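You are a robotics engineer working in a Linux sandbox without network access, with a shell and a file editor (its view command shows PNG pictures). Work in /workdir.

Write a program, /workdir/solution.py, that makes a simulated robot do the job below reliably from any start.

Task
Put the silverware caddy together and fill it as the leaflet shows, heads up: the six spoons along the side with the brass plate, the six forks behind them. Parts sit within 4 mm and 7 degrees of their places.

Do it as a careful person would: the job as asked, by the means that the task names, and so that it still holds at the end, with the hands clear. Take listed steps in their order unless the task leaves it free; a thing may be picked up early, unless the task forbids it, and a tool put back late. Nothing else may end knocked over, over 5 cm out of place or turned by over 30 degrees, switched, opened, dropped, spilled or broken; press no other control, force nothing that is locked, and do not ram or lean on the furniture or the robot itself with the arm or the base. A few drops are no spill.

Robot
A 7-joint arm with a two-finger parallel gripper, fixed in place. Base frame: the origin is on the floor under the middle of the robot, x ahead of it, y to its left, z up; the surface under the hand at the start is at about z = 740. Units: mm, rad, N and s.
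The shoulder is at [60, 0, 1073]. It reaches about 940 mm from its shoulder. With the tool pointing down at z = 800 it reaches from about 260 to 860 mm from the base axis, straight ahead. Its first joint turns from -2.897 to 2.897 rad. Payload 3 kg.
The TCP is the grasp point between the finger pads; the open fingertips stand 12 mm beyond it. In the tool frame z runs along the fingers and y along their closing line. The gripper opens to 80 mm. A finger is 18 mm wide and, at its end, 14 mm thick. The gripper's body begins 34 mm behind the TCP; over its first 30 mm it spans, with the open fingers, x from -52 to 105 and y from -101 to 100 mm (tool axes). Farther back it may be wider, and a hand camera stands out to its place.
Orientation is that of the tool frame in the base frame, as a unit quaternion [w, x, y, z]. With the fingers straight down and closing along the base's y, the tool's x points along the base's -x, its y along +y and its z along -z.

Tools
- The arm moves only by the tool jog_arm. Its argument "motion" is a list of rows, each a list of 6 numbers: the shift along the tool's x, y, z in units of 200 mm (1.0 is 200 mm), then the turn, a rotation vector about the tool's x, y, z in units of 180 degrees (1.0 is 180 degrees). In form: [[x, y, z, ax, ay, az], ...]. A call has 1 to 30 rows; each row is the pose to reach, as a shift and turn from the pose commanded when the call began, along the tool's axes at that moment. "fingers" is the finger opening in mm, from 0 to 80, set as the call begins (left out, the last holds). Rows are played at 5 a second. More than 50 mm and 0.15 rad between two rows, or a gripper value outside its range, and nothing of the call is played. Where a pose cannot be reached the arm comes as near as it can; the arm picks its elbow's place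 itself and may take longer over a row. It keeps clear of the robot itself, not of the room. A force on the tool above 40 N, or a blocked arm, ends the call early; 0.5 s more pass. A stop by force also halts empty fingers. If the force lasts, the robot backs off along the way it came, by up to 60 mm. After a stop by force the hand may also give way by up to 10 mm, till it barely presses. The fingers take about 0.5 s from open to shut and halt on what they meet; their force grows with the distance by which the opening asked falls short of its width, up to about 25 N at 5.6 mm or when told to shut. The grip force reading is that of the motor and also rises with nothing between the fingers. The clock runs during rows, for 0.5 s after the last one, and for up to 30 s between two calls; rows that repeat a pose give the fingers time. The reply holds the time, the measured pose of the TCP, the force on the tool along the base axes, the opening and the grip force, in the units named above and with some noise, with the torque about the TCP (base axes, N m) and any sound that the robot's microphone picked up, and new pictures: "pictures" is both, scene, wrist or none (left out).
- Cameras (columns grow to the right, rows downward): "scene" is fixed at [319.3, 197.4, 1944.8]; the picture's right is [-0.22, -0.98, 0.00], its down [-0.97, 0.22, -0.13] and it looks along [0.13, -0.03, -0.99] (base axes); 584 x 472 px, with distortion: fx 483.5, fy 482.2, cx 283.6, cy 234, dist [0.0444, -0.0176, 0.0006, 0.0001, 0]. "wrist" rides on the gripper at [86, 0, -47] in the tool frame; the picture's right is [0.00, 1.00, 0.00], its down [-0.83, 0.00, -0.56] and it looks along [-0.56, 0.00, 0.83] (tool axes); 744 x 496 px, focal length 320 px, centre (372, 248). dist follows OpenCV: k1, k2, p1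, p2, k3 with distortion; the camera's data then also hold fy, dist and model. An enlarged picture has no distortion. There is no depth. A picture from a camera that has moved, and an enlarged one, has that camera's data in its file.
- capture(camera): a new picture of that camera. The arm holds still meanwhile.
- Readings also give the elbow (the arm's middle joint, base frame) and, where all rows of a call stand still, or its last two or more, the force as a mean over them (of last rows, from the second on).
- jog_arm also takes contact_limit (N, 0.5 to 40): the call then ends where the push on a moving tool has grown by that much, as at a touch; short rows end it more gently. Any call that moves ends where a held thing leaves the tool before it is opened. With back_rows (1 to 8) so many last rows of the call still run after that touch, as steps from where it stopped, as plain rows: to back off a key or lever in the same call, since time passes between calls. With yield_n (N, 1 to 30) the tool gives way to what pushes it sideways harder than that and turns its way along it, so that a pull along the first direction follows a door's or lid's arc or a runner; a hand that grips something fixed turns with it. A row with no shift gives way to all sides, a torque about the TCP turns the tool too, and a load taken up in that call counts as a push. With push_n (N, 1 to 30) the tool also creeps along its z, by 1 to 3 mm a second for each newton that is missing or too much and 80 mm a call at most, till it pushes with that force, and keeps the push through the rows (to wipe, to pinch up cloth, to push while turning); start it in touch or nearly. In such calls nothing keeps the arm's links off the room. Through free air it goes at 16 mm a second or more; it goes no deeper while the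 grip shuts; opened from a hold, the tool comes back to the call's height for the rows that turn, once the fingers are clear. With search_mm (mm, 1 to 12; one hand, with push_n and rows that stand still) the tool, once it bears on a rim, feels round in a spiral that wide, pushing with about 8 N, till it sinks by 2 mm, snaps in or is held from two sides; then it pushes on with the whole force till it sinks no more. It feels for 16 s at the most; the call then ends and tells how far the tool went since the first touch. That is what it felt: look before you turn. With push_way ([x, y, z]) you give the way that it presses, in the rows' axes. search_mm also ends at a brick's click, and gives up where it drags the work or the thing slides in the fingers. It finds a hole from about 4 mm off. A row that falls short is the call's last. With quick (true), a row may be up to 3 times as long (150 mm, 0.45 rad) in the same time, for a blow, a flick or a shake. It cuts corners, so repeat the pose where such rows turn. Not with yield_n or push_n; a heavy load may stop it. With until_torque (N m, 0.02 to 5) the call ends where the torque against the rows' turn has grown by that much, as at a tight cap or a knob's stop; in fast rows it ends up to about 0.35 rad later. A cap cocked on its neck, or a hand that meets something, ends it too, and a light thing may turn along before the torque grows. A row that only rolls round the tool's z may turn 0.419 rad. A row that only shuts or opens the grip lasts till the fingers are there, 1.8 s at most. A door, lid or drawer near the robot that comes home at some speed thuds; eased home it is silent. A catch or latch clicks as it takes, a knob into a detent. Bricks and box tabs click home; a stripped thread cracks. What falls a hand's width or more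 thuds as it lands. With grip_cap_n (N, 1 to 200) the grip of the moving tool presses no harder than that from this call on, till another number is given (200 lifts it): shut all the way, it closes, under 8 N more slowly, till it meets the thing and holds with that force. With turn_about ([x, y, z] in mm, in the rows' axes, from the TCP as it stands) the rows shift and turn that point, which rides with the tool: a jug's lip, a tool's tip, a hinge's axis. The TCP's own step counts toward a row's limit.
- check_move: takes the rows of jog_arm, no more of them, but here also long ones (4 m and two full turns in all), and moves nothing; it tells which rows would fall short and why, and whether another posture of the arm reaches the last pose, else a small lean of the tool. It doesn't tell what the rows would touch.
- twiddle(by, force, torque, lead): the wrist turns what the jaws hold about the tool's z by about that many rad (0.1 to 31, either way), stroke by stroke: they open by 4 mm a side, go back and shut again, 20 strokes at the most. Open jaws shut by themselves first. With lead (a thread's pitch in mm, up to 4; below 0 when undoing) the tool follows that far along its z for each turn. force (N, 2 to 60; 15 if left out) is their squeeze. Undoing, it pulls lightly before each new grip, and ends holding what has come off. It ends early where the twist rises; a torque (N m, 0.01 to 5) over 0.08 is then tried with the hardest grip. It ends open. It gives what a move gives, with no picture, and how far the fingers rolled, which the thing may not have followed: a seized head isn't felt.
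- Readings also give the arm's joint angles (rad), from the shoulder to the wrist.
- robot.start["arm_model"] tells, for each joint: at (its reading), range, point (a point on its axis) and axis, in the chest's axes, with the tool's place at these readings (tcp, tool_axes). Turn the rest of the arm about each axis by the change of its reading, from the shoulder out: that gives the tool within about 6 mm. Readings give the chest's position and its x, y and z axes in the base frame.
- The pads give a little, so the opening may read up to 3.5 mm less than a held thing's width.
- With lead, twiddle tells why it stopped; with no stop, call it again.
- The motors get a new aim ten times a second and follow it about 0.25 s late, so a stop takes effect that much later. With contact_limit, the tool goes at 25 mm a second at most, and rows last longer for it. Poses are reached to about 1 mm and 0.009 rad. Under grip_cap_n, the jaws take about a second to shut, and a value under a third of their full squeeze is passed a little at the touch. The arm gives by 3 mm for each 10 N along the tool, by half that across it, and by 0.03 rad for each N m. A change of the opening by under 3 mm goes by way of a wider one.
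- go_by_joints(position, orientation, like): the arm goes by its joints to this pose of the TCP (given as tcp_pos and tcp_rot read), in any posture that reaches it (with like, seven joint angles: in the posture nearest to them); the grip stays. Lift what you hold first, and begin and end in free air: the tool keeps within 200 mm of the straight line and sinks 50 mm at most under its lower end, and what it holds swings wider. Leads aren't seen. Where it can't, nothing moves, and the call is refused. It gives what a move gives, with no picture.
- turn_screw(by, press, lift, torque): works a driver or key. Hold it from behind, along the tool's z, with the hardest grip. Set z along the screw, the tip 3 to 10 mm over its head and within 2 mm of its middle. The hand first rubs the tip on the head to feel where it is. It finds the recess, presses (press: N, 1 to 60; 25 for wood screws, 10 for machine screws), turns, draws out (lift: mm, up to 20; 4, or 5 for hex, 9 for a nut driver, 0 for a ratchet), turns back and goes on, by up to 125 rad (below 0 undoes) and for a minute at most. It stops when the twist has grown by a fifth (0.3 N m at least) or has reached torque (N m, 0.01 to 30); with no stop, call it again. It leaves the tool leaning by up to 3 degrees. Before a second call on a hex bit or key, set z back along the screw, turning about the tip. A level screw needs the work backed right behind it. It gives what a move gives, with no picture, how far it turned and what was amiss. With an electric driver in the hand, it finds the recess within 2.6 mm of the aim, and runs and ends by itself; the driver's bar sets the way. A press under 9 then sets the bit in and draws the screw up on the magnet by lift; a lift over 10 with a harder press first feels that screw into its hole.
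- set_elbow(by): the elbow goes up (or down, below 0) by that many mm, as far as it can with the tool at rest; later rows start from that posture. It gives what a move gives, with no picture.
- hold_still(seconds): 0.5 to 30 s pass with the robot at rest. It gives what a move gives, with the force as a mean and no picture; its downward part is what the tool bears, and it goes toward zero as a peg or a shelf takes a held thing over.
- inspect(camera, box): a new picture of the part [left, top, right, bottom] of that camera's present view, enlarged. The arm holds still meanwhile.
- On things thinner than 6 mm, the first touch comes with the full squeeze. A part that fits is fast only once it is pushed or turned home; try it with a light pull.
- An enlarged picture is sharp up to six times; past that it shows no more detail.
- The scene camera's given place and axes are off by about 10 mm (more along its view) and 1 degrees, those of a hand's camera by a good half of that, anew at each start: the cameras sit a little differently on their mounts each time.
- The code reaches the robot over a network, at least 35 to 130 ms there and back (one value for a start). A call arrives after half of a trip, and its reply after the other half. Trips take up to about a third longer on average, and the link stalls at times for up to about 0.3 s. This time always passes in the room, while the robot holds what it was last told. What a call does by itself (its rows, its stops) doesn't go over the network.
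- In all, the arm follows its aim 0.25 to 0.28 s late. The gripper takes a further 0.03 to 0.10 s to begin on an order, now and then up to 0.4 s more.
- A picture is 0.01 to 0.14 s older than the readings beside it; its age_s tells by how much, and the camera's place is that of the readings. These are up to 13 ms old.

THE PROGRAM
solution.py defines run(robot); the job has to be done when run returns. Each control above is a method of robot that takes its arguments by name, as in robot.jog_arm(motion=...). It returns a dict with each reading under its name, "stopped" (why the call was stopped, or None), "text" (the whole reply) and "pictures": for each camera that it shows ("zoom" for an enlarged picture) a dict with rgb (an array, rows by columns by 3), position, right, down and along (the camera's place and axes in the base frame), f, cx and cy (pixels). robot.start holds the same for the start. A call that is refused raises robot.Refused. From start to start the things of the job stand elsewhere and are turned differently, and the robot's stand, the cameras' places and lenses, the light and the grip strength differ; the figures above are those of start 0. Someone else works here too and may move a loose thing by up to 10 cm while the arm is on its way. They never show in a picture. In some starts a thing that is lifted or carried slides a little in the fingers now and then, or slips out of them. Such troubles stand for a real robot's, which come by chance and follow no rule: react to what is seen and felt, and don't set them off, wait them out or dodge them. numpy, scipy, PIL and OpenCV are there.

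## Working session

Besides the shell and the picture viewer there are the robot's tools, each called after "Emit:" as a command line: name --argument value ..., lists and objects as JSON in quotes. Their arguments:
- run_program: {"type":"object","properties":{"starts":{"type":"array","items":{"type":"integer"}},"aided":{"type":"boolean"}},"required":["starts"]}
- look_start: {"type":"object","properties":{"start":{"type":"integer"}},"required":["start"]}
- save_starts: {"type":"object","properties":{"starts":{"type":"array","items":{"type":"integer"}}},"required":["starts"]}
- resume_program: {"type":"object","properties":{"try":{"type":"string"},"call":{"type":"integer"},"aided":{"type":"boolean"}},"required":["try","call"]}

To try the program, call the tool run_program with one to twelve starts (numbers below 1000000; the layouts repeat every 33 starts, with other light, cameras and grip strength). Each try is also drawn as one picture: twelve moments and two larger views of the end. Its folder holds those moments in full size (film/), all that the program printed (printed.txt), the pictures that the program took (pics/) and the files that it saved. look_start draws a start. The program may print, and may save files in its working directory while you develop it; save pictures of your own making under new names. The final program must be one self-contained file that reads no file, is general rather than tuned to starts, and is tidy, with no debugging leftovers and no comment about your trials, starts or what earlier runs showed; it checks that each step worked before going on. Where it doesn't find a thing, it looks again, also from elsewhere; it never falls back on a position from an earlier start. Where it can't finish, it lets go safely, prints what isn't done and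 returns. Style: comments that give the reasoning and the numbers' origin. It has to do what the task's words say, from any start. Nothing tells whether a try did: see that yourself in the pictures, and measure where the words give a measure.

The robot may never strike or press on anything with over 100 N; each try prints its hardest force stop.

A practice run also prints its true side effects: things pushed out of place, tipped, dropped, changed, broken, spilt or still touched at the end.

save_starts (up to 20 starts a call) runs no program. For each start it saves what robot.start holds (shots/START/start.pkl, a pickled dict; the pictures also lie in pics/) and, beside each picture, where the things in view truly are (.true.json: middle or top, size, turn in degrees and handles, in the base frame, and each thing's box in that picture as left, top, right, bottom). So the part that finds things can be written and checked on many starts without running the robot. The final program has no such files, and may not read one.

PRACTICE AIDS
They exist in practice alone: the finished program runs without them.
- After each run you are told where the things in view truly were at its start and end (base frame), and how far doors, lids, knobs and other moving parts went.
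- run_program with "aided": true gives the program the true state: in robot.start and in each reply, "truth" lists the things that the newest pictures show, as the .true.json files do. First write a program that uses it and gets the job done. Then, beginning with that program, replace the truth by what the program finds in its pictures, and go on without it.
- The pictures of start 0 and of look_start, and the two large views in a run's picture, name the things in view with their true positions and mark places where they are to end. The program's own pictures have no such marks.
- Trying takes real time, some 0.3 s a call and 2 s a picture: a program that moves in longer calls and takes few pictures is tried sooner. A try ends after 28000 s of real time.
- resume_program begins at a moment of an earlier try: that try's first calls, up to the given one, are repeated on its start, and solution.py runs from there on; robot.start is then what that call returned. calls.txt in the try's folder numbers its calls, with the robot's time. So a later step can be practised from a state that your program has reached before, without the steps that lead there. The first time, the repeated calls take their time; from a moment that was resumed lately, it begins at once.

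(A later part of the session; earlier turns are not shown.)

Emit:
run_program --starts '[495,497,500,502,504,506,508,511,515,518,527]'

```text
start 495: the program ran to its end; ended at 1337 s after 490 calls; force stops 0; side effects: none; picture: runs/054_start495/film.png
truly, at the start (base frame, mm): slate caddy base middle [610.0, 129.0, 753.0], turned -89.0 degrees; pine tree end middle [462.0, 239.0, 813.0], turned -109.0 degrees; pine tree end middle [461.0, 51.0, 813.0], turned -100.0 degrees; caddy rail middle [597.0, 332.0, 746.0], turned 0.0 degrees; caddy rail middle [576.0, -80.0, 746.0], turned 2.0 degrees; bistro fork middle [540.0, 383.0, 747.0], turned -91.0 degrees; bistro fork middle [541.0, 435.0, 747.0], turned -89.0 degrees; bistro fork middle [547.0, 478.0, 747.0], turned -90.0 degrees; bistro fork middle [535.0, 520.0, 747.0], turned -92.0 degrees; bistro fork middle [526.0, 569.0, 747.0], turned -89.0 degrees; bistro fork middle [662.0, 651.0, 747.0], turned -84.0 degrees; bistro spoon middle [532.0, -151.0, 747.0], turned -92.0 degrees; bistro spoon middle [538.0, -193.0, 747.0], turned -89.0 degrees; bistro spoon middle [544.0, -242.0, 747.0], turned -90.0 degrees; bistro spoon middle [526.0, -291.0, 747.0], turned -90.0 degrees; bistro spoon middle [538.0, -334.0, 747.0], turned -89.0 degrees
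truly, at the end (base frame, mm): slate caddy base middle [610.0, 129.0, 753.0], turned -89.0 degrees; pine tree end middle [608.0, 275.0, 818.0], turned -179.0 degrees; pine tree end middle [613.0, -19.0, 818.0], turned -179.0 degrees; caddy rail middle [645.0, 129.0, 824.0], turned 91.0 degrees; caddy rail middle [577.0, 128.0, 824.0], turned 91.0 degrees; bistro fork middle [643.0, 195.0, 850.0], turned -89.0 degrees; bistro fork middle [648.0, 20.0, 850.0], turned -89.0 degrees; bistro fork middle [646.0, 63.0, 850.0], turned -89.0 degrees; bistro fork middle [645.0, 107.0, 850.0], turned -89.0 degrees; bistro fork middle [644.0, 151.0, 850.0], turned -89.0 degrees; bistro fork middle [641.0, 238.0, 850.0], turned -89.0 degrees; bistro spoon middle [579.0, 18.0, 847.0], turned -89.0 degrees; bistro spoon middle [579.0, 60.0, 847.0], turned -89.0 degrees; bistro spoon middle [577.0, 106.0, 847.0], turned -89.0 degrees; bistro spoon middle [576.0, 150.0, 847.0], turned -89.0 degrees; bistro spoon middle [575.0, 193.0, 847.0], turned -89.0 degrees
The caddy is built and filled.

start 497: the program ran to its end; ended at 1301 s after 499 calls; force stops 0; side effects: none; picture: runs/054_start497/film.png
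truly, at the start (base frame, mm): slate caddy base middle [560.0, 534.0, 753.0], turned -46.0 degrees; pine tree end middle [429.0, 474.0, 813.0], turned -78.0 degrees; pine tree end middle [482.0, 344.0, 813.0], turned -73.0 degrees; caddy rail middle [353.0, 616.0, 746.0], turned 45.0 degrees; caddy rail middle [673.0, 344.0, 746.0], turned 48.0 degrees; bistro fork middle [295.0, 628.0, 747.0], turned -49.0 degrees; bistro fork middle [280.0, 681.0, 747.0], turned -44.0 degrees; bistro fork middle [226.0, 689.0, 747.0], turned -45.0 degrees; bistro fork middle [193.0, 719.0, 747.0], turned -47.0 degrees; bistro fork middle [156.0, 751.0, 747.0], turned -43.0 degrees; bistro fork middle [99.0, 808.0, 747.0], turned -40.0 degrees; bistro spoon middle [656.0, 234.0, 747.0], turned -46.0 degrees; bistro spoon middle [694.0, 209.0, 747.0], turned -43.0 degrees; bistro spoon middle [733.0, 178.0, 747.0], turned -45.0 degrees; bistro spoon middle [759.0, 135.0, 747.0], turned -47.0 degrees; bistro spoon middle [793.0, 109.0, 747.0], turned -43.0 degrees
truly, at the end (base frame, mm): slate caddy base middle [560.0, 534.0, 753.0], turned -46.0 degrees; pine tree end middle [458.0, 640.0, 818.0], turned -136.0 degrees; pine tree end middle [662.0, 429.0, 818.0], turned -136.0 degrees; caddy rail middle [536.0, 511.0, 824.0], turned 134.0 degrees; caddy rail middle [585.0, 558.0, 824.0], turned 134.0 degrees; bistro fork middle [662.0, 479.0, 850.0], turned -46.0 degrees; bistro fork middle [630.0, 512.0, 850.0], turned -46.0 degrees; bistro fork middle [601.0, 542.0, 850.0], turned -46.0 degrees; bistro fork middle [571.0, 574.0, 850.0], turned -46.0 degrees; bistro fork middle [539.0, 606.0, 850.0], turned -46.0 degrees; bistro fork middle [508.0, 637.0, 850.0], turned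 -46.0 degrees; bistro spoon middle [613.0, 432.0, 847.0], turned -46.0 degrees; bistro spoon middle [581.0, 463.0, 847.0], turned -46.0 degrees; bistro spoon middle [551.0, 495.0, 847.0], turned -46.0 degrees; bistro spoon middle [519.0, 527.0, 847.0], turned -46.0 degrees; bistro spoon middle [490.0, 557.0, 847.0], turned -46.0 degrees
The caddy is built and filled.

start 500: the program ran to its end; ended at 1280 s after 474 calls; force stops 0; side effects: none; picture: runs/054_start500/film.png
truly, at the start (base frame, mm): slate caddy base middle [553.0, 515.0, 753.0], turned -51.0 degrees; pine tree end middle [393.0, 492.0, 813.0], turned -46.0 degrees; pine tree end middle [491.0, 366.0, 813.0], turned -75.0 degrees; caddy rail middle [352.0, 620.0, 746.0], turned 45.0 degrees; caddy rail middle [667.0, 320.0, 746.0], turned 46.0 degrees; bistro fork middle [286.0, 631.0, 747.0], turned -45.0 degrees; bistro fork middle [251.0, 655.0, 747.0], turned -43.0 degrees; bistro fork middle [225.0, 689.0, 747.0], turned -45.0 degrees; bistro fork middle [173.0, 702.0, 747.0], turned -44.0 degrees; bistro fork middle [156.0, 751.0, 747.0], turned -43.0 degrees; bistro fork middle [102.0, 792.0, 747.0], turned -50.0 degrees; bistro spoon middle [659.0, 235.0, 747.0], turned -46.0 degrees; bistro spoon middle [694.0, 209.0, 747.0], turned -43.0 degrees; bistro spoon middle [733.0, 179.0, 747.0], turned -45.0 degrees; bistro spoon middle [759.0, 135.0, 747.0], turned -46.0 degrees; bistro spoon middle [793.0, 110.0, 747.0], turned -43.0 degrees
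truly, at the end (base frame, mm): slate caddy base middle [553.0, 515.0, 753.0], turned -51.0 degrees; pine tree end middle [460.0, 629.0, 818.0], turned -141.0 degrees; pine tree end middle [647.0, 402.0, 818.0], turned -140.0 degrees; caddy rail middle [528.0, 494.0, 824.0], turned 129.0 degrees; caddy rail middle [580.0, 537.0, 824.0], turned 129.0 degrees; bistro fork middle [649.0, 453.0, 850.0], turned -51.0 degrees; bistro fork middle [622.0, 486.0, 850.0], turned -50.0 degrees; bistro fork middle [595.0, 521.0, 850.0], turned -50.0 degrees; bistro fork middle [566.0, 554.0, 850.0], turned -50.0 degrees; bistro fork middle [537.0, 588.0, 850.0], turned -50.0 degrees; bistro fork middle [509.0, 622.0, 850.0], turned -51.0 degrees; bistro spoon middle [596.0, 408.0, 847.0], turned -50.0 degrees; bistro spoon middle [570.0, 444.0, 847.0], turned -50.0 degrees; bistro spoon middle [541.0, 477.0, 847.0], turned -50.0 degrees; bistro spoon middle [513.0, 510.0, 847.0], turned -51.0 degrees; bistro spoon middle [485.0, 544.0, 847.0], turned -51.0 degrees
The caddy is built and filled.

start 502: the program ran to its end; ended at 1389 s after 503 calls; force stops 0; side effects: none; picture: runs/054_start502/film.png
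truly, at the start (base frame, mm): slate caddy base middle [533.0, 499.0, 753.0], turned -43.0 degrees; pine tree end middle [363.0, 477.0, 813.0], turned -60.0 degrees; pine tree end middle [501.0, 316.0, 813.0], turned -58.0 degrees; caddy rail middle [358.0, 624.0, 746.0], turned 44.0 degrees; caddy rail middle [668.0, 333.0, 746.0], turned 44.0 degrees; bistro fork middle [282.0, 616.0, 747.0], turned -47.0 degrees; bistro fork middle [251.0, 655.0, 747.0], turned -43.0 degrees; bistro fork middle [226.0, 689.0, 747.0], turned -45.0 degrees; bistro fork middle [187.0, 711.0, 747.0], turned -47.0 degrees; bistro fork middle [156.0, 751.0, 747.0], turned -43.0 degrees; bistro fork middle [114.0, 822.0, 747.0], turned -29.0 degrees; bistro spoon middle [659.0, 235.0, 747.0], turned -47.0 degrees; bistro spoon middle [694.0, 209.0, 747.0], turned -43.0 degrees; bistro spoon middle [733.0, 178.0, 747.0], turned -45.0 degrees; bistro spoon middle [759.0, 135.0, 747.0], turned -47.0 degrees; bistro spoon middle [793.0, 109.0, 747.0], turned -43.0 degrees
truly, at the end (base frame, mm): slate caddy base middle [533.0, 499.0, 753.0], turned -43.0 degrees; pine tree end middle [425.0, 599.0, 818.0], turned -132.0 degrees; pine tree end middle [641.0, 400.0, 818.0], turned -132.0 degrees; caddy rail middle [556.0, 524.0, 824.0], turned 137.0 degrees; caddy rail middle [511.0, 474.0, 824.0], turned 138.0 degrees; bistro fork middle [637.0, 451.0, 850.0], turned -42.0 degrees; bistro fork middle [605.0, 480.0, 850.0], turned -43.0 degrees; bistro fork middle [572.0, 509.0, 850.0], turned -42.0 degrees; bistro fork middle [541.0, 539.0, 850.0], turned -43.0 degrees; bistro fork middle [506.0, 568.0, 850.0], turned -43.0 degrees; bistro fork middle [475.0, 599.0, 850.0], turned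 -43.0 degrees; bistro spoon middle [592.0, 400.0, 847.0], turned -42.0 degrees; bistro spoon middle [558.0, 429.0, 847.0], turned -42.0 degrees; bistro spoon middle [526.0, 459.0, 847.0], turned -42.0 degrees; bistro spoon middle [494.0, 490.0, 847.0], turned -42.0 degrees; bistro spoon middle [461.0, 518.0, 847.0], turned -42.0 degrees
The caddy is built and filled.

start 504: the program ran to its end; ended at 1414 s after 527 calls; force stops 0; side effects: none; picture: runs/054_start504/film.png
truly, at the start (base frame, mm): slate caddy base middle [441.0, 484.0, 753.0], turned -51.0 degrees; pine tree end middle [267.0, 453.0, 813.0], turned -69.0 degrees; pine tree end middle [391.0, 292.0, 813.0], turned -10.0 degrees; caddy rail middle [258.0, 586.0, 746.0], turned 45.0 degrees; caddy rail middle [556.0, 293.0, 746.0], turned 49.0 degrees; bistro fork middle [179.0, 579.0, 747.0], turned -43.0 degrees; bistro fork middle [147.0, 623.0, 747.0], turned -44.0 degrees; bistro fork middle [120.0, 654.0, 747.0], turned -45.0 degrees; bistro fork middle [66.0, 662.0, 747.0], turned -47.0 degrees; bistro fork middle [50.0, 715.0, 747.0], turned -43.0 degrees; bistro fork middle [65.0, 824.0, 747.0], turned -40.0 degrees; bistro spoon middle [553.0, 199.0, 747.0], turned -47.0 degrees; bistro spoon middle [587.0, 174.0, 747.0], turned -43.0 degrees; bistro spoon middle [627.0, 143.0, 747.0], turned -45.0 degrees; bistro spoon middle [653.0, 100.0, 747.0], turned -47.0 degrees; bistro spoon middle [687.0, 74.0, 747.0], turned -43.0 degrees
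truly, at the end (base frame, mm): slate caddy base middle [441.0, 484.0, 753.0], turned -51.0 degrees; pine tree end middle [347.0, 597.0, 818.0], turned -140.0 degrees; pine tree end middle [534.0, 370.0, 818.0], turned 39.0 degrees; caddy rail middle [467.0, 505.0, 824.0], turned 129.0 degrees; caddy rail middle [415.0, 462.0, 824.0], turned 130.0 degrees; bistro fork middle [538.0, 420.0, 850.0], turned -51.0 degrees; bistro fork middle [508.0, 453.0, 850.0], turned -51.0 degrees; bistro fork middle [480.0, 487.0, 850.0], turned -51.0 degrees; bistro fork middle [452.0, 523.0, 850.0], turned -51.0 degrees; bistro fork middle [425.0, 557.0, 850.0], turned -51.0 degrees; bistro fork middle [396.0, 591.0, 850.0], turned -50.0 degrees; bistro spoon middle [485.0, 378.0, 847.0], turned -51.0 degrees; bistro spoon middle [457.0, 412.0, 847.0], turned -50.0 degrees; bistro spoon middle [429.0, 445.0, 847.0], turned -50.0 degrees; bistro spoon middle [400.0, 479.0, 847.0], turned -51.0 degrees; bistro spoon middle [372.0, 513.0, 847.0], turned -51.0 degrees
The caddy is built and filled.

start 506: the program ran to its end; ended at 1682 s after 597 calls; force stops 0; side effects: none; picture: runs/054_start506/film.png
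truly, at the start (base frame, mm): slate caddy base middle [450.0, 409.0, 753.0], turned 150.0 degrees; pine tree end middle [252.0, 344.0, 813.0], turned -59.0 degrees; pine tree end middle [399.0, 244.0, 813.0], turned -38.0 degrees; caddy rail middle [310.0, 567.0, 746.0], turned 45.0 degrees; caddy rail middle [570.0, 224.0, 746.0], turned 43.0 degrees; bistro fork middle [186.0, 519.0, 747.0], turned -47.0 degrees; bistro fork middle [145.0, 549.0, 747.0], turned -43.0 degrees; bistro fork middle [120.0, 583.0, 747.0], turned -45.0 degrees; bistro fork middle [87.0, 611.0, 747.0], turned -44.0 degrees; bistro fork middle [37.0, 631.0, 747.0], turned -43.0 degrees; bistro fork middle [56.0, 752.0, 747.0], turned -42.0 degrees; bistro spoon middle [553.0, 129.0, 747.0], turned -47.0 degrees; bistro spoon middle [587.0, 103.0, 747.0], turned -43.0 degrees; bistro spoon middle [627.0, 72.0, 747.0], turned -45.0 degrees; bistro spoon middle [653.0, 29.0, 747.0], turned -47.0 degrees; bistro spoon middle [687.0, 3.0, 747.0], turned -43.0 degrees
truly, at the end (base frame, mm): slate caddy base middle [450.0, 409.0, 753.0], turned 150.0 degrees; pine tree end middle [322.0, 481.0, 818.0], turned -119.0 degrees; pine tree end middle [578.0, 336.0, 818.0], turned -119.0 degrees; caddy rail middle [467.0, 438.0, 824.0], turned 150.0 degrees; caddy rail middle [433.0, 379.0, 824.0], turned 150.0 degrees; bistro fork middle [338.0, 433.0, 850.0], turned 150.0 degrees; bistro fork middle [376.0, 412.0, 850.0], turned 151.0 degrees; bistro fork middle [413.0, 391.0, 850.0], turned 151.0 degrees; bistro fork middle [452.0, 368.0, 850.0], turned 150.0 degrees; bistro fork middle [489.0, 347.0, 850.0], turned 150.0 degrees; bistro fork middle [527.0, 324.0, 850.0], turned 150.0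 degrees; bistro spoon middle [561.0, 384.0, 847.0], turned 150.0 degrees; bistro spoon middle [523.0, 406.0, 847.0], turned 150.0 degrees; bistro spoon middle [486.0, 426.0, 847.0], turned 150.0 degrees; bistro spoon middle [446.0, 449.0, 847.0], turned 150.0 degrees; bistro spoon middle [411.0, 471.0, 847.0], turned 150.0 degrees
Trouble: the spoon is not to be seen in its place.
Trouble: the spoon is not to be seen in its place.
The caddy is built and filled.

start 508: the program ran to its end; ended at 1459 s after 512 calls; force stops 0; side effects: none; picture: runs/054_start508/film.png
truly, at the start (base frame, mm): slate caddy base middle [524.0, 409.0, 753.0], turned 118.0 degrees; pine tree end middle [339.0, 360.0, 813.0], turned -49.0 degrees; pine tree end middle [464.0, 219.0, 813.0], turned -23.0 degrees; caddy rail middle [329.0, 515.0, 746.0], turned 45.0 degrees; caddy rail middle [629.0, 216.0, 746.0], turned 45.0 degrees; bistro fork middle [248.0, 515.0, 747.0], turned -43.0 degrees; bistro fork middle [214.0, 546.0, 747.0], turned -43.0 degrees; bistro fork middle [190.0, 583.0, 747.0], turned -45.0 degrees; bistro fork middle [152.0, 605.0, 747.0], turned -47.0 degrees; bistro fork middle [121.0, 644.0, 747.0], turned -43.0 degrees; bistro fork middle [88.0, 738.0, 747.0], turned -36.0 degrees; bistro spoon middle [623.0, 136.0, 747.0], turned -46.0 degrees; bistro spoon middle [658.0, 103.0, 747.0], turned -43.0 degrees; bistro spoon middle [697.0, 72.0, 747.0], turned -45.0 degrees; bistro spoon middle [724.0, 29.0, 747.0], turned -47.0 degrees; bistro spoon middle [758.0, 3.0, 747.0], turned -43.0 degrees
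truly, at the end (base frame, mm): slate caddy base middle [524.0, 409.0, 753.0], turned 118.0 degrees; pine tree end middle [455.0, 539.0, 818.0], turned -152.0 degrees; pine tree end middle [594.0, 279.0, 818.0], turned 28.0 degrees; caddy rail middle [495.0, 393.0, 824.0], turned 118.0 degrees; caddy rail middle [554.0, 425.0, 824.0], turned 118.0 degrees; bistro fork middle [546.0, 295.0, 850.0], turned 118.0 degrees; bistro fork middle [526.0, 335.0, 850.0], turned 118.0 degrees; bistro fork middle [504.0, 374.0, 850.0], turned 119.0 degrees; bistro fork middle [482.0, 412.0, 850.0], turned 118.0 degrees; bistro fork middle [462.0, 450.0, 850.0], turned 118.0 degrees; bistro fork middle [443.0, 488.0, 850.0], turned 118.0 degrees; bistro spoon middle [504.0, 522.0, 847.0], turned 119.0 degrees; bistro spoon middle [522.0, 483.0, 847.0], turned 118.0 degrees; bistro spoon middle [545.0, 445.0, 847.0], turned 118.0 degrees; bistro spoon middle [565.0, 406.0, 847.0], turned 118.0 degrees; bistro spoon middle [587.0, 368.0, 847.0], turned 118.0 degrees
The caddy is built and filled.

start 511: the program ran to its end; ended at 1700 s after 611 calls; force stops 0; side effects: none; picture: runs/054_start511/film.png
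truly, at the start (base frame, mm): slate caddy base middle [630.0, 514.0, 753.0], turned -31.0 degrees; pine tree end middle [444.0, 486.0, 813.0], turned -43.0 degrees; pine tree end middle [583.0, 320.0, 813.0], turned -77.0 degrees; caddy rail middle [418.0, 605.0, 746.0], turned 45.0 degrees; caddy rail middle [735.0, 322.0, 746.0], turned 45.0 degrees; bistro fork middle [333.0, 603.0, 747.0], turned -46.0 degrees; bistro fork middle [322.0, 655.0, 747.0], turned -43.0 degrees; bistro fork middle [296.0, 689.0, 747.0], turned -45.0 degrees; bistro fork middle [243.0, 695.0, 747.0], turned -45.0 degrees; bistro fork middle [227.0, 751.0, 747.0], turned -43.0 degrees; bistro fork middle [192.0, 849.0, 747.0], turned -30.0 degrees; bistro spoon middle [737.0, 250.0, 747.0], turned -48.0 degrees; bistro spoon middle [764.0, 209.0, 747.0], turned -43.0 degrees; bistro spoon middle [803.0, 178.0, 747.0], turned -45.0 degrees; bistro spoon middle [830.0, 135.0, 747.0], turned -47.0 degrees; bistro spoon middle [864.0, 109.0, 747.0], turned -43.0 degrees
truly, at the end (base frame, mm): slate caddy base middle [618.0, 496.0, 753.0], turned -36.0 degrees; pine tree end middle [500.0, 584.0, 818.0], turned -127.0 degrees; pine tree end middle [736.0, 409.0, 818.0], turned -126.0 degrees; caddy rail middle [597.0, 469.0, 824.0], turned 144.0 degrees; caddy rail middle [638.0, 523.0, 824.0], turned 144.0 degrees; bistro fork middle [550.0, 589.0, 850.0], turned -36.0 degrees; bistro fork middle [585.0, 562.0, 850.0], turned -37.0 degrees; bistro fork middle [621.0, 535.0, 850.0], turned -36.0 degrees; bistro fork middle [656.0, 509.0, 850.0], turned -37.0 degrees; bistro fork middle [691.0, 482.0, 850.0], turned -36.0 degrees; bistro fork middle [728.0, 458.0, 850.0], turned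 -36.0 degrees; bistro spoon middle [509.0, 532.0, 847.0], turned -36.0 degrees; bistro spoon middle [545.0, 506.0, 847.0], turned -36.0 degrees; bistro spoon middle [580.0, 482.0, 847.0], turned -36.0 degrees; bistro spoon middle [616.0, 455.0, 847.0], turned -36.0 degrees; bistro spoon middle [651.0, 429.0, 847.0], turned -36.0 degrees
Trouble: the move was stopped in row 11: the held thing left the tool.
The caddy is built and filled.

start 515: the program ran to its end; ended at 1552 s after 563 calls; force stops 0; side effects: none; picture: runs/054_start515/film.png
truly, at the start (base frame, mm): slate caddy base middle [513.0, 462.0, 753.0], turned 159.0 degrees; pine tree end middle [335.0, 394.0, 813.0], turned -50.0 degrees; pine tree end middle [422.0, 261.0, 813.0], turned -78.0 degrees; caddy rail middle [287.0, 538.0, 746.0], turned 47.0 degrees; caddy rail middle [593.0, 251.0, 746.0], turned 45.0 degrees; bistro fork middle [212.0, 545.0, 747.0], turned -47.0 degrees; bistro fork middle [185.0, 587.0, 747.0], turned -46.0 degrees; bistro fork middle [155.0, 619.0, 747.0], turned -45.0 degrees; bistro fork middle [127.0, 656.0, 747.0], turned -46.0 degrees; bistro fork middle [85.0, 680.0, 747.0], turned -43.0 degrees; bistro fork middle [68.0, 767.0, 747.0], turned -41.0 degrees; bistro spoon middle [595.0, 182.0, 747.0], turned -46.0 degrees; bistro spoon middle [623.0, 138.0, 747.0], turned -43.0 degrees; bistro spoon middle [662.0, 108.0, 747.0], turned -45.0 degrees; bistro spoon middle [688.0, 64.0, 747.0], turned -47.0 degrees; bistro spoon middle [723.0, 39.0, 747.0], turned -43.0 degrees
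truly, at the end (base frame, mm): slate caddy base middle [513.0, 462.0, 753.0], turned 159.0 degrees; pine tree end middle [375.0, 515.0, 818.0], turned -111.0 degrees; pine tree end middle [650.0, 409.0, 818.0], turned -111.0 degrees; caddy rail middle [524.0, 493.0, 824.0], turned -21.0 degrees; caddy rail middle [500.0, 430.0, 824.0], turned -21.0 degrees; bistro fork middle [399.0, 469.0, 850.0], turned 158.0 degrees; bistro fork middle [440.0, 456.0, 850.0], turned 159.0 degrees; bistro fork middle [480.0, 439.0, 850.0], turned 158.0 degrees; bistro fork middle [521.0, 423.0, 850.0], turned 159.0 degrees; bistro fork middle [562.0, 406.0, 850.0], turned 159.0 degrees; bistro fork middle [602.0, 389.0, 850.0], turned 159.0 degrees; bistro spoon middle [627.0, 452.0, 847.0], turned 159.0 degrees; bistro spoon middle [586.0, 471.0, 847.0], turned 159.0 degrees; bistro spoon middle [546.0, 486.0, 847.0], turned 159.0 degrees; bistro spoon middle [505.0, 501.0, 847.0], turned 159.0 degrees; bistro spoon middle [462.0, 516.0, 847.0], turned 159.0 degrees
The caddy is built and filled.

start 518: the program ran to its end; ended at 1478 s after 542 calls; force stops 0; side effects: none; picture: runs/054_start518/film.png
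truly, at the start (base frame, mm): slate caddy base middle [471.0, 495.0, 753.0], turned 130.0 degrees; pine tree end middle [350.0, 418.0, 813.0], turned -54.0 degrees; pine tree end middle [326.0, 315.0, 813.0], turned -35.0 degrees; caddy rail middle [279.0, 603.0, 746.0], turned 47.0 degrees; caddy rail middle [553.0, 288.0, 746.0], turned 45.0 degrees; bistro fork middle [172.0, 580.0, 747.0], turned -48.0 degrees; bistro fork middle [145.0, 620.0, 747.0], turned -43.0 degrees; bistro fork middle [120.0, 654.0, 747.0], turned -45.0 degrees; bistro fork middle [80.0, 681.0, 747.0], turned -44.0 degrees; bistro fork middle [50.0, 715.0, 747.0], turned -43.0 degrees; bistro fork middle [22.0, 785.0, 747.0], turned -52.0 degrees; bistro spoon middle [535.0, 189.0, 747.0], turned -48.0 degrees; bistro spoon middle [587.0, 174.0, 747.0], turned -43.0 degrees; bistro spoon middle [627.0, 143.0, 747.0], turned -45.0 degrees; bistro spoon middle [653.0, 100.0, 747.0], turned -47.0 degrees; bistro spoon middle [687.0, 74.0, 747.0], turned -43.0 degrees
truly, at the end (base frame, mm): slate caddy base middle [471.0, 495.0, 753.0], turned 130.0 degrees; pine tree end middle [566.0, 383.0, 818.0], turned -140.0 degrees; pine tree end middle [376.0, 607.0, 818.0], turned -140.0 degrees; caddy rail middle [497.0, 515.0, 824.0], turned 130.0 degrees; caddy rail middle [445.0, 473.0, 824.0], turned 130.0 degrees; bistro fork middle [516.0, 390.0, 850.0], turned 131.0 degrees; bistro fork middle [487.0, 423.0, 850.0], turned 130.0 degrees; bistro fork middle [460.0, 456.0, 850.0], turned 131.0 degrees; bistro fork middle [432.0, 489.0, 850.0], turned 130.0 degrees; bistro fork middle [403.0, 523.0, 850.0], turned 131.0 degrees; bistro fork middle [374.0, 557.0, 850.0], turned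 130.0 degrees; bistro spoon middle [426.0, 601.0, 847.0], turned 130.0 degrees; bistro spoon middle [454.0, 567.0, 847.0], turned 130.0 degrees; bistro spoon middle [483.0, 534.0, 847.0], turned 130.0 degrees; bistro spoon middle [510.0, 500.0, 847.0], turned 131.0 degrees; bistro spoon middle [568.0, 427.0, 847.0], turned 40.0 degrees
Trouble: the rail has been moved.
Trouble: the fingers met something on their way round the spoon.
Trouble: the fingers met something on their way round the spoon.
Trouble: the fingers met something on their way round the spoon.
Trouble: the fingers met something on their way round the spoon.
Trouble: the fingers met something on their way round the spoon.
Trouble: the fingers met something on their way round the spoon.
Trouble: the fingers met something on their way round the spoon.
Trouble: the fingers met something on their way round the spoon.
Trouble: the fingers met something on their way round the spoon.
Trouble: the fingers met something on their way round the spoon.
Trouble: the fingers met something on their way round the spoon.
Not done: the spoon at x = -66, y = -34 on the base.
Not done: the spoon at x = -110, y = -34 on the base.

start 527: the program ran to its end; ended at 1483 s after 548 calls; force stops 0; side effects: none; picture: runs/054_start527/film.png
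truly, at the start (base frame, mm): slate caddy base middle [483.0, 369.0, 753.0], turned 125.0 degrees; pine tree end middle [318.0, 322.0, 813.0], turned -56.0 degrees; pine tree end middle [401.0, 216.0, 813.0], turned -50.0 degrees; caddy rail middle [279.0, 470.0, 746.0], turned 45.0 degrees; caddy rail middle [580.0, 174.0, 746.0], turned 44.0 degrees; bistro fork middle [219.0, 483.0, 747.0], turned -48.0 degrees; bistro fork middle [181.0, 514.0, 747.0], turned -43.0 degrees; bistro fork middle [155.0, 548.0, 747.0], turned -45.0 degrees; bistro fork middle [116.0, 570.0, 747.0], turned -46.0 degrees; bistro fork middle [76.0, 595.0, 747.0], turned -48.0 degrees; bistro fork middle [90.0, 729.0, 747.0], turned -39.0 degrees; bistro spoon middle [589.0, 93.0, 747.0], turned -46.0 degrees; bistro spoon middle [623.0, 68.0, 747.0], turned -43.0 degrees; bistro spoon middle [662.0, 37.0, 747.0], turned -45.0 degrees; bistro spoon middle [688.0, -6.0, 747.0], turned -46.0 degrees; bistro spoon middle [723.0, -32.0, 747.0], turned -43.0 degrees
truly, at the end (base frame, mm): slate caddy base middle [483.0, 369.0, 753.0], turned 125.0 degrees; pine tree end middle [399.0, 489.0, 818.0], turned -145.0 degrees; pine tree end middle [568.0, 249.0, 818.0], turned -145.0 degrees; caddy rail middle [456.0, 350.0, 824.0], turned 125.0 degrees; caddy rail middle [511.0, 390.0, 824.0], turned 125.0 degrees; bistro fork middle [518.0, 259.0, 850.0], turned 125.0 degrees; bistro fork middle [493.0, 295.0, 850.0], turned 125.0 degrees; bistro fork middle [468.0, 332.0, 850.0], turned 125.0 degrees; bistro fork middle [442.0, 367.0, 850.0], turned 125.0 degrees; bistro fork middle [418.0, 403.0, 850.0], turned 125.0 degrees; bistro fork middle [392.0, 439.0, 850.0], turned 125.0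 degrees; bistro spoon middle [447.0, 479.0, 847.0], turned 125.0 degrees; bistro spoon middle [472.0, 443.0, 847.0], turned 125.0 degrees; bistro spoon middle [498.0, 407.0, 847.0], turned 126.0 degrees; bistro spoon middle [525.0, 372.0, 847.0], turned 125.0 degrees; bistro spoon middle [548.0, 335.0, 847.0], turned 125.0 degrees
Trouble: the move was stopped in row 7: the held thing left the tool.
The caddy is built and filled.
```

```bash
cd /workdir && ls runs/054_start518 && ls runs/054_start518/pics | tail -30 && tail -90 runs/054_start518/calls.txt | cut -c1-220; ls src; wc -l src/*
```

```text
calls.txt
film
film.png
pics
printed.txt
solution.py
548_wrist.json
548_wrist.png
557_wrist.json
557_wrist.png
558_wrist.json
558_wrist.png
559_wrist.json
559_wrist.png
568_wrist.json
568_wrist.png
569_wrist.json
569_wrist.png
570_wrist.json
570_wrist.png
580_wrist.json
580_wrist.png
581_wrist.json
581_wrist.png
582_wrist.json
582_wrist.png
591_wrist.json
591_wrist.png
592_wrist.json
592_wrist.png
593_wrist.json
593_wrist.png
600_wrist.json
600_wrist.png
601_wrist.json
601_wrist.png
453 1259.6 s jog_arm
454 1267.1 s jog_arm
455 1268.2 s jog_arm
456 1269.0 s jog_arm
457 1270.4 s jog_arm
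458 1271.3 s jog_arm
459 1272.7 s jog_arm
460 1273.9 s jog_arm
461 1278.3 s jog_arm
462 1279.3 s go_by_joints
463 1282.5 s jog_arm
464 1286.3 s jog_arm
465 1289.7 s jog_arm
466 1296.7 s jog_arm
467 1297.9 s jog_arm
468 1299.2 s jog_arm
469 1300.2 s jog_arm
470 1301.5 s jog_arm
471 1302.7 s jog_arm
472 1306.9 s jog_arm
473 1307.9 s go_by_joints
474 1311.2 s jog_arm
475 1314.8 s jog_arm
476 1318.2 s jog_arm
477 1325.7 s jog_arm
478 1326.9 s jog_arm
479 1327.7 s jog_arm
480 1328.9 s jog_arm
481 1329.9 s jog_arm
482 1331.3 s jog_arm
483 1332.4 s jog_arm
484 1336.7 s jog_arm
485 1337.7 s go_by_joints
486 1340.9 s jog_arm
487 1344.5 s jog_arm
488 1347.9 s jog_arm
489 1355.1 s jog_arm
490 1356.2 s jog_arm
491 1357.6 s jog_arm
492 1358.6 s jog_arm
493 1359.7 s jog_arm
494 1361.0 s jog_arm
495 1365.3 s jog_arm
496 1366.3 s go_by_joints
497 1369.5 s jog_arm
498 1373.1 s jog_arm
499 1376.5 s jog_arm
500 1382.5 s jog_arm
501 1383.7 s jog_arm
502 1385.0 s jog_arm
503 1386.0 s jog_arm
504 1387.4 s jog_arm
505 1388.6 s jog_arm
506 1392.2 s jog_arm
507 1393.0 s go_by_joints
508 1396.2 s jog_arm
509 1400.0 s jog_arm
510 1403.1 s jog_arm
511 1409.4 s jog_arm
512 1410.5 s jog_arm
513 1411.9 s jog_arm
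514 1412.8 s jog_arm
515 1414.0 s jog_arm
516 1415.2 s jog_arm
517 1418.8 s jog_arm
518 1419.6 s go_by_joints
519 1422.9 s jog_arm
520 1426.5 s jog_arm
521 1429.9 s jog_arm
522 1436.3 s jog_arm
523 1437.5 s jog_arm
524 1438.9 s jog_arm
525 1439.8 s jog_arm
526 1441.0 s jog_arm
527 1442.1 s jog_arm
528 1445.8 s jog_arm
529 1446.6 s go_by_joints
530 1449.8 s jog_arm
531 1453.4 s jog_arm
532 1456.8 s jog_arm
533 1462.8 s jog_arm
534 1464.0 s jog_arm
535 1465.2 s jog_arm
536 1466.1 s jog_arm
537 1467.5 s jog_arm
538 1468.7 s jog_arm
539 1471.6 s jog_arm
540 1473.7 s jog_arm
541 1477.1 s jog_arm
542 1478.1 s go_by_joints
a_kit.py
b_see.py
c_arm.py
d_job.py
e_hands.py
f_job.py
   330 src/a_kit.py
   506 src/b_see.py
   236 src/c_arm.py
   322 src/d_job.py
   184 src/e_hands.py
   555 src/f_job.py
  2133 total
```

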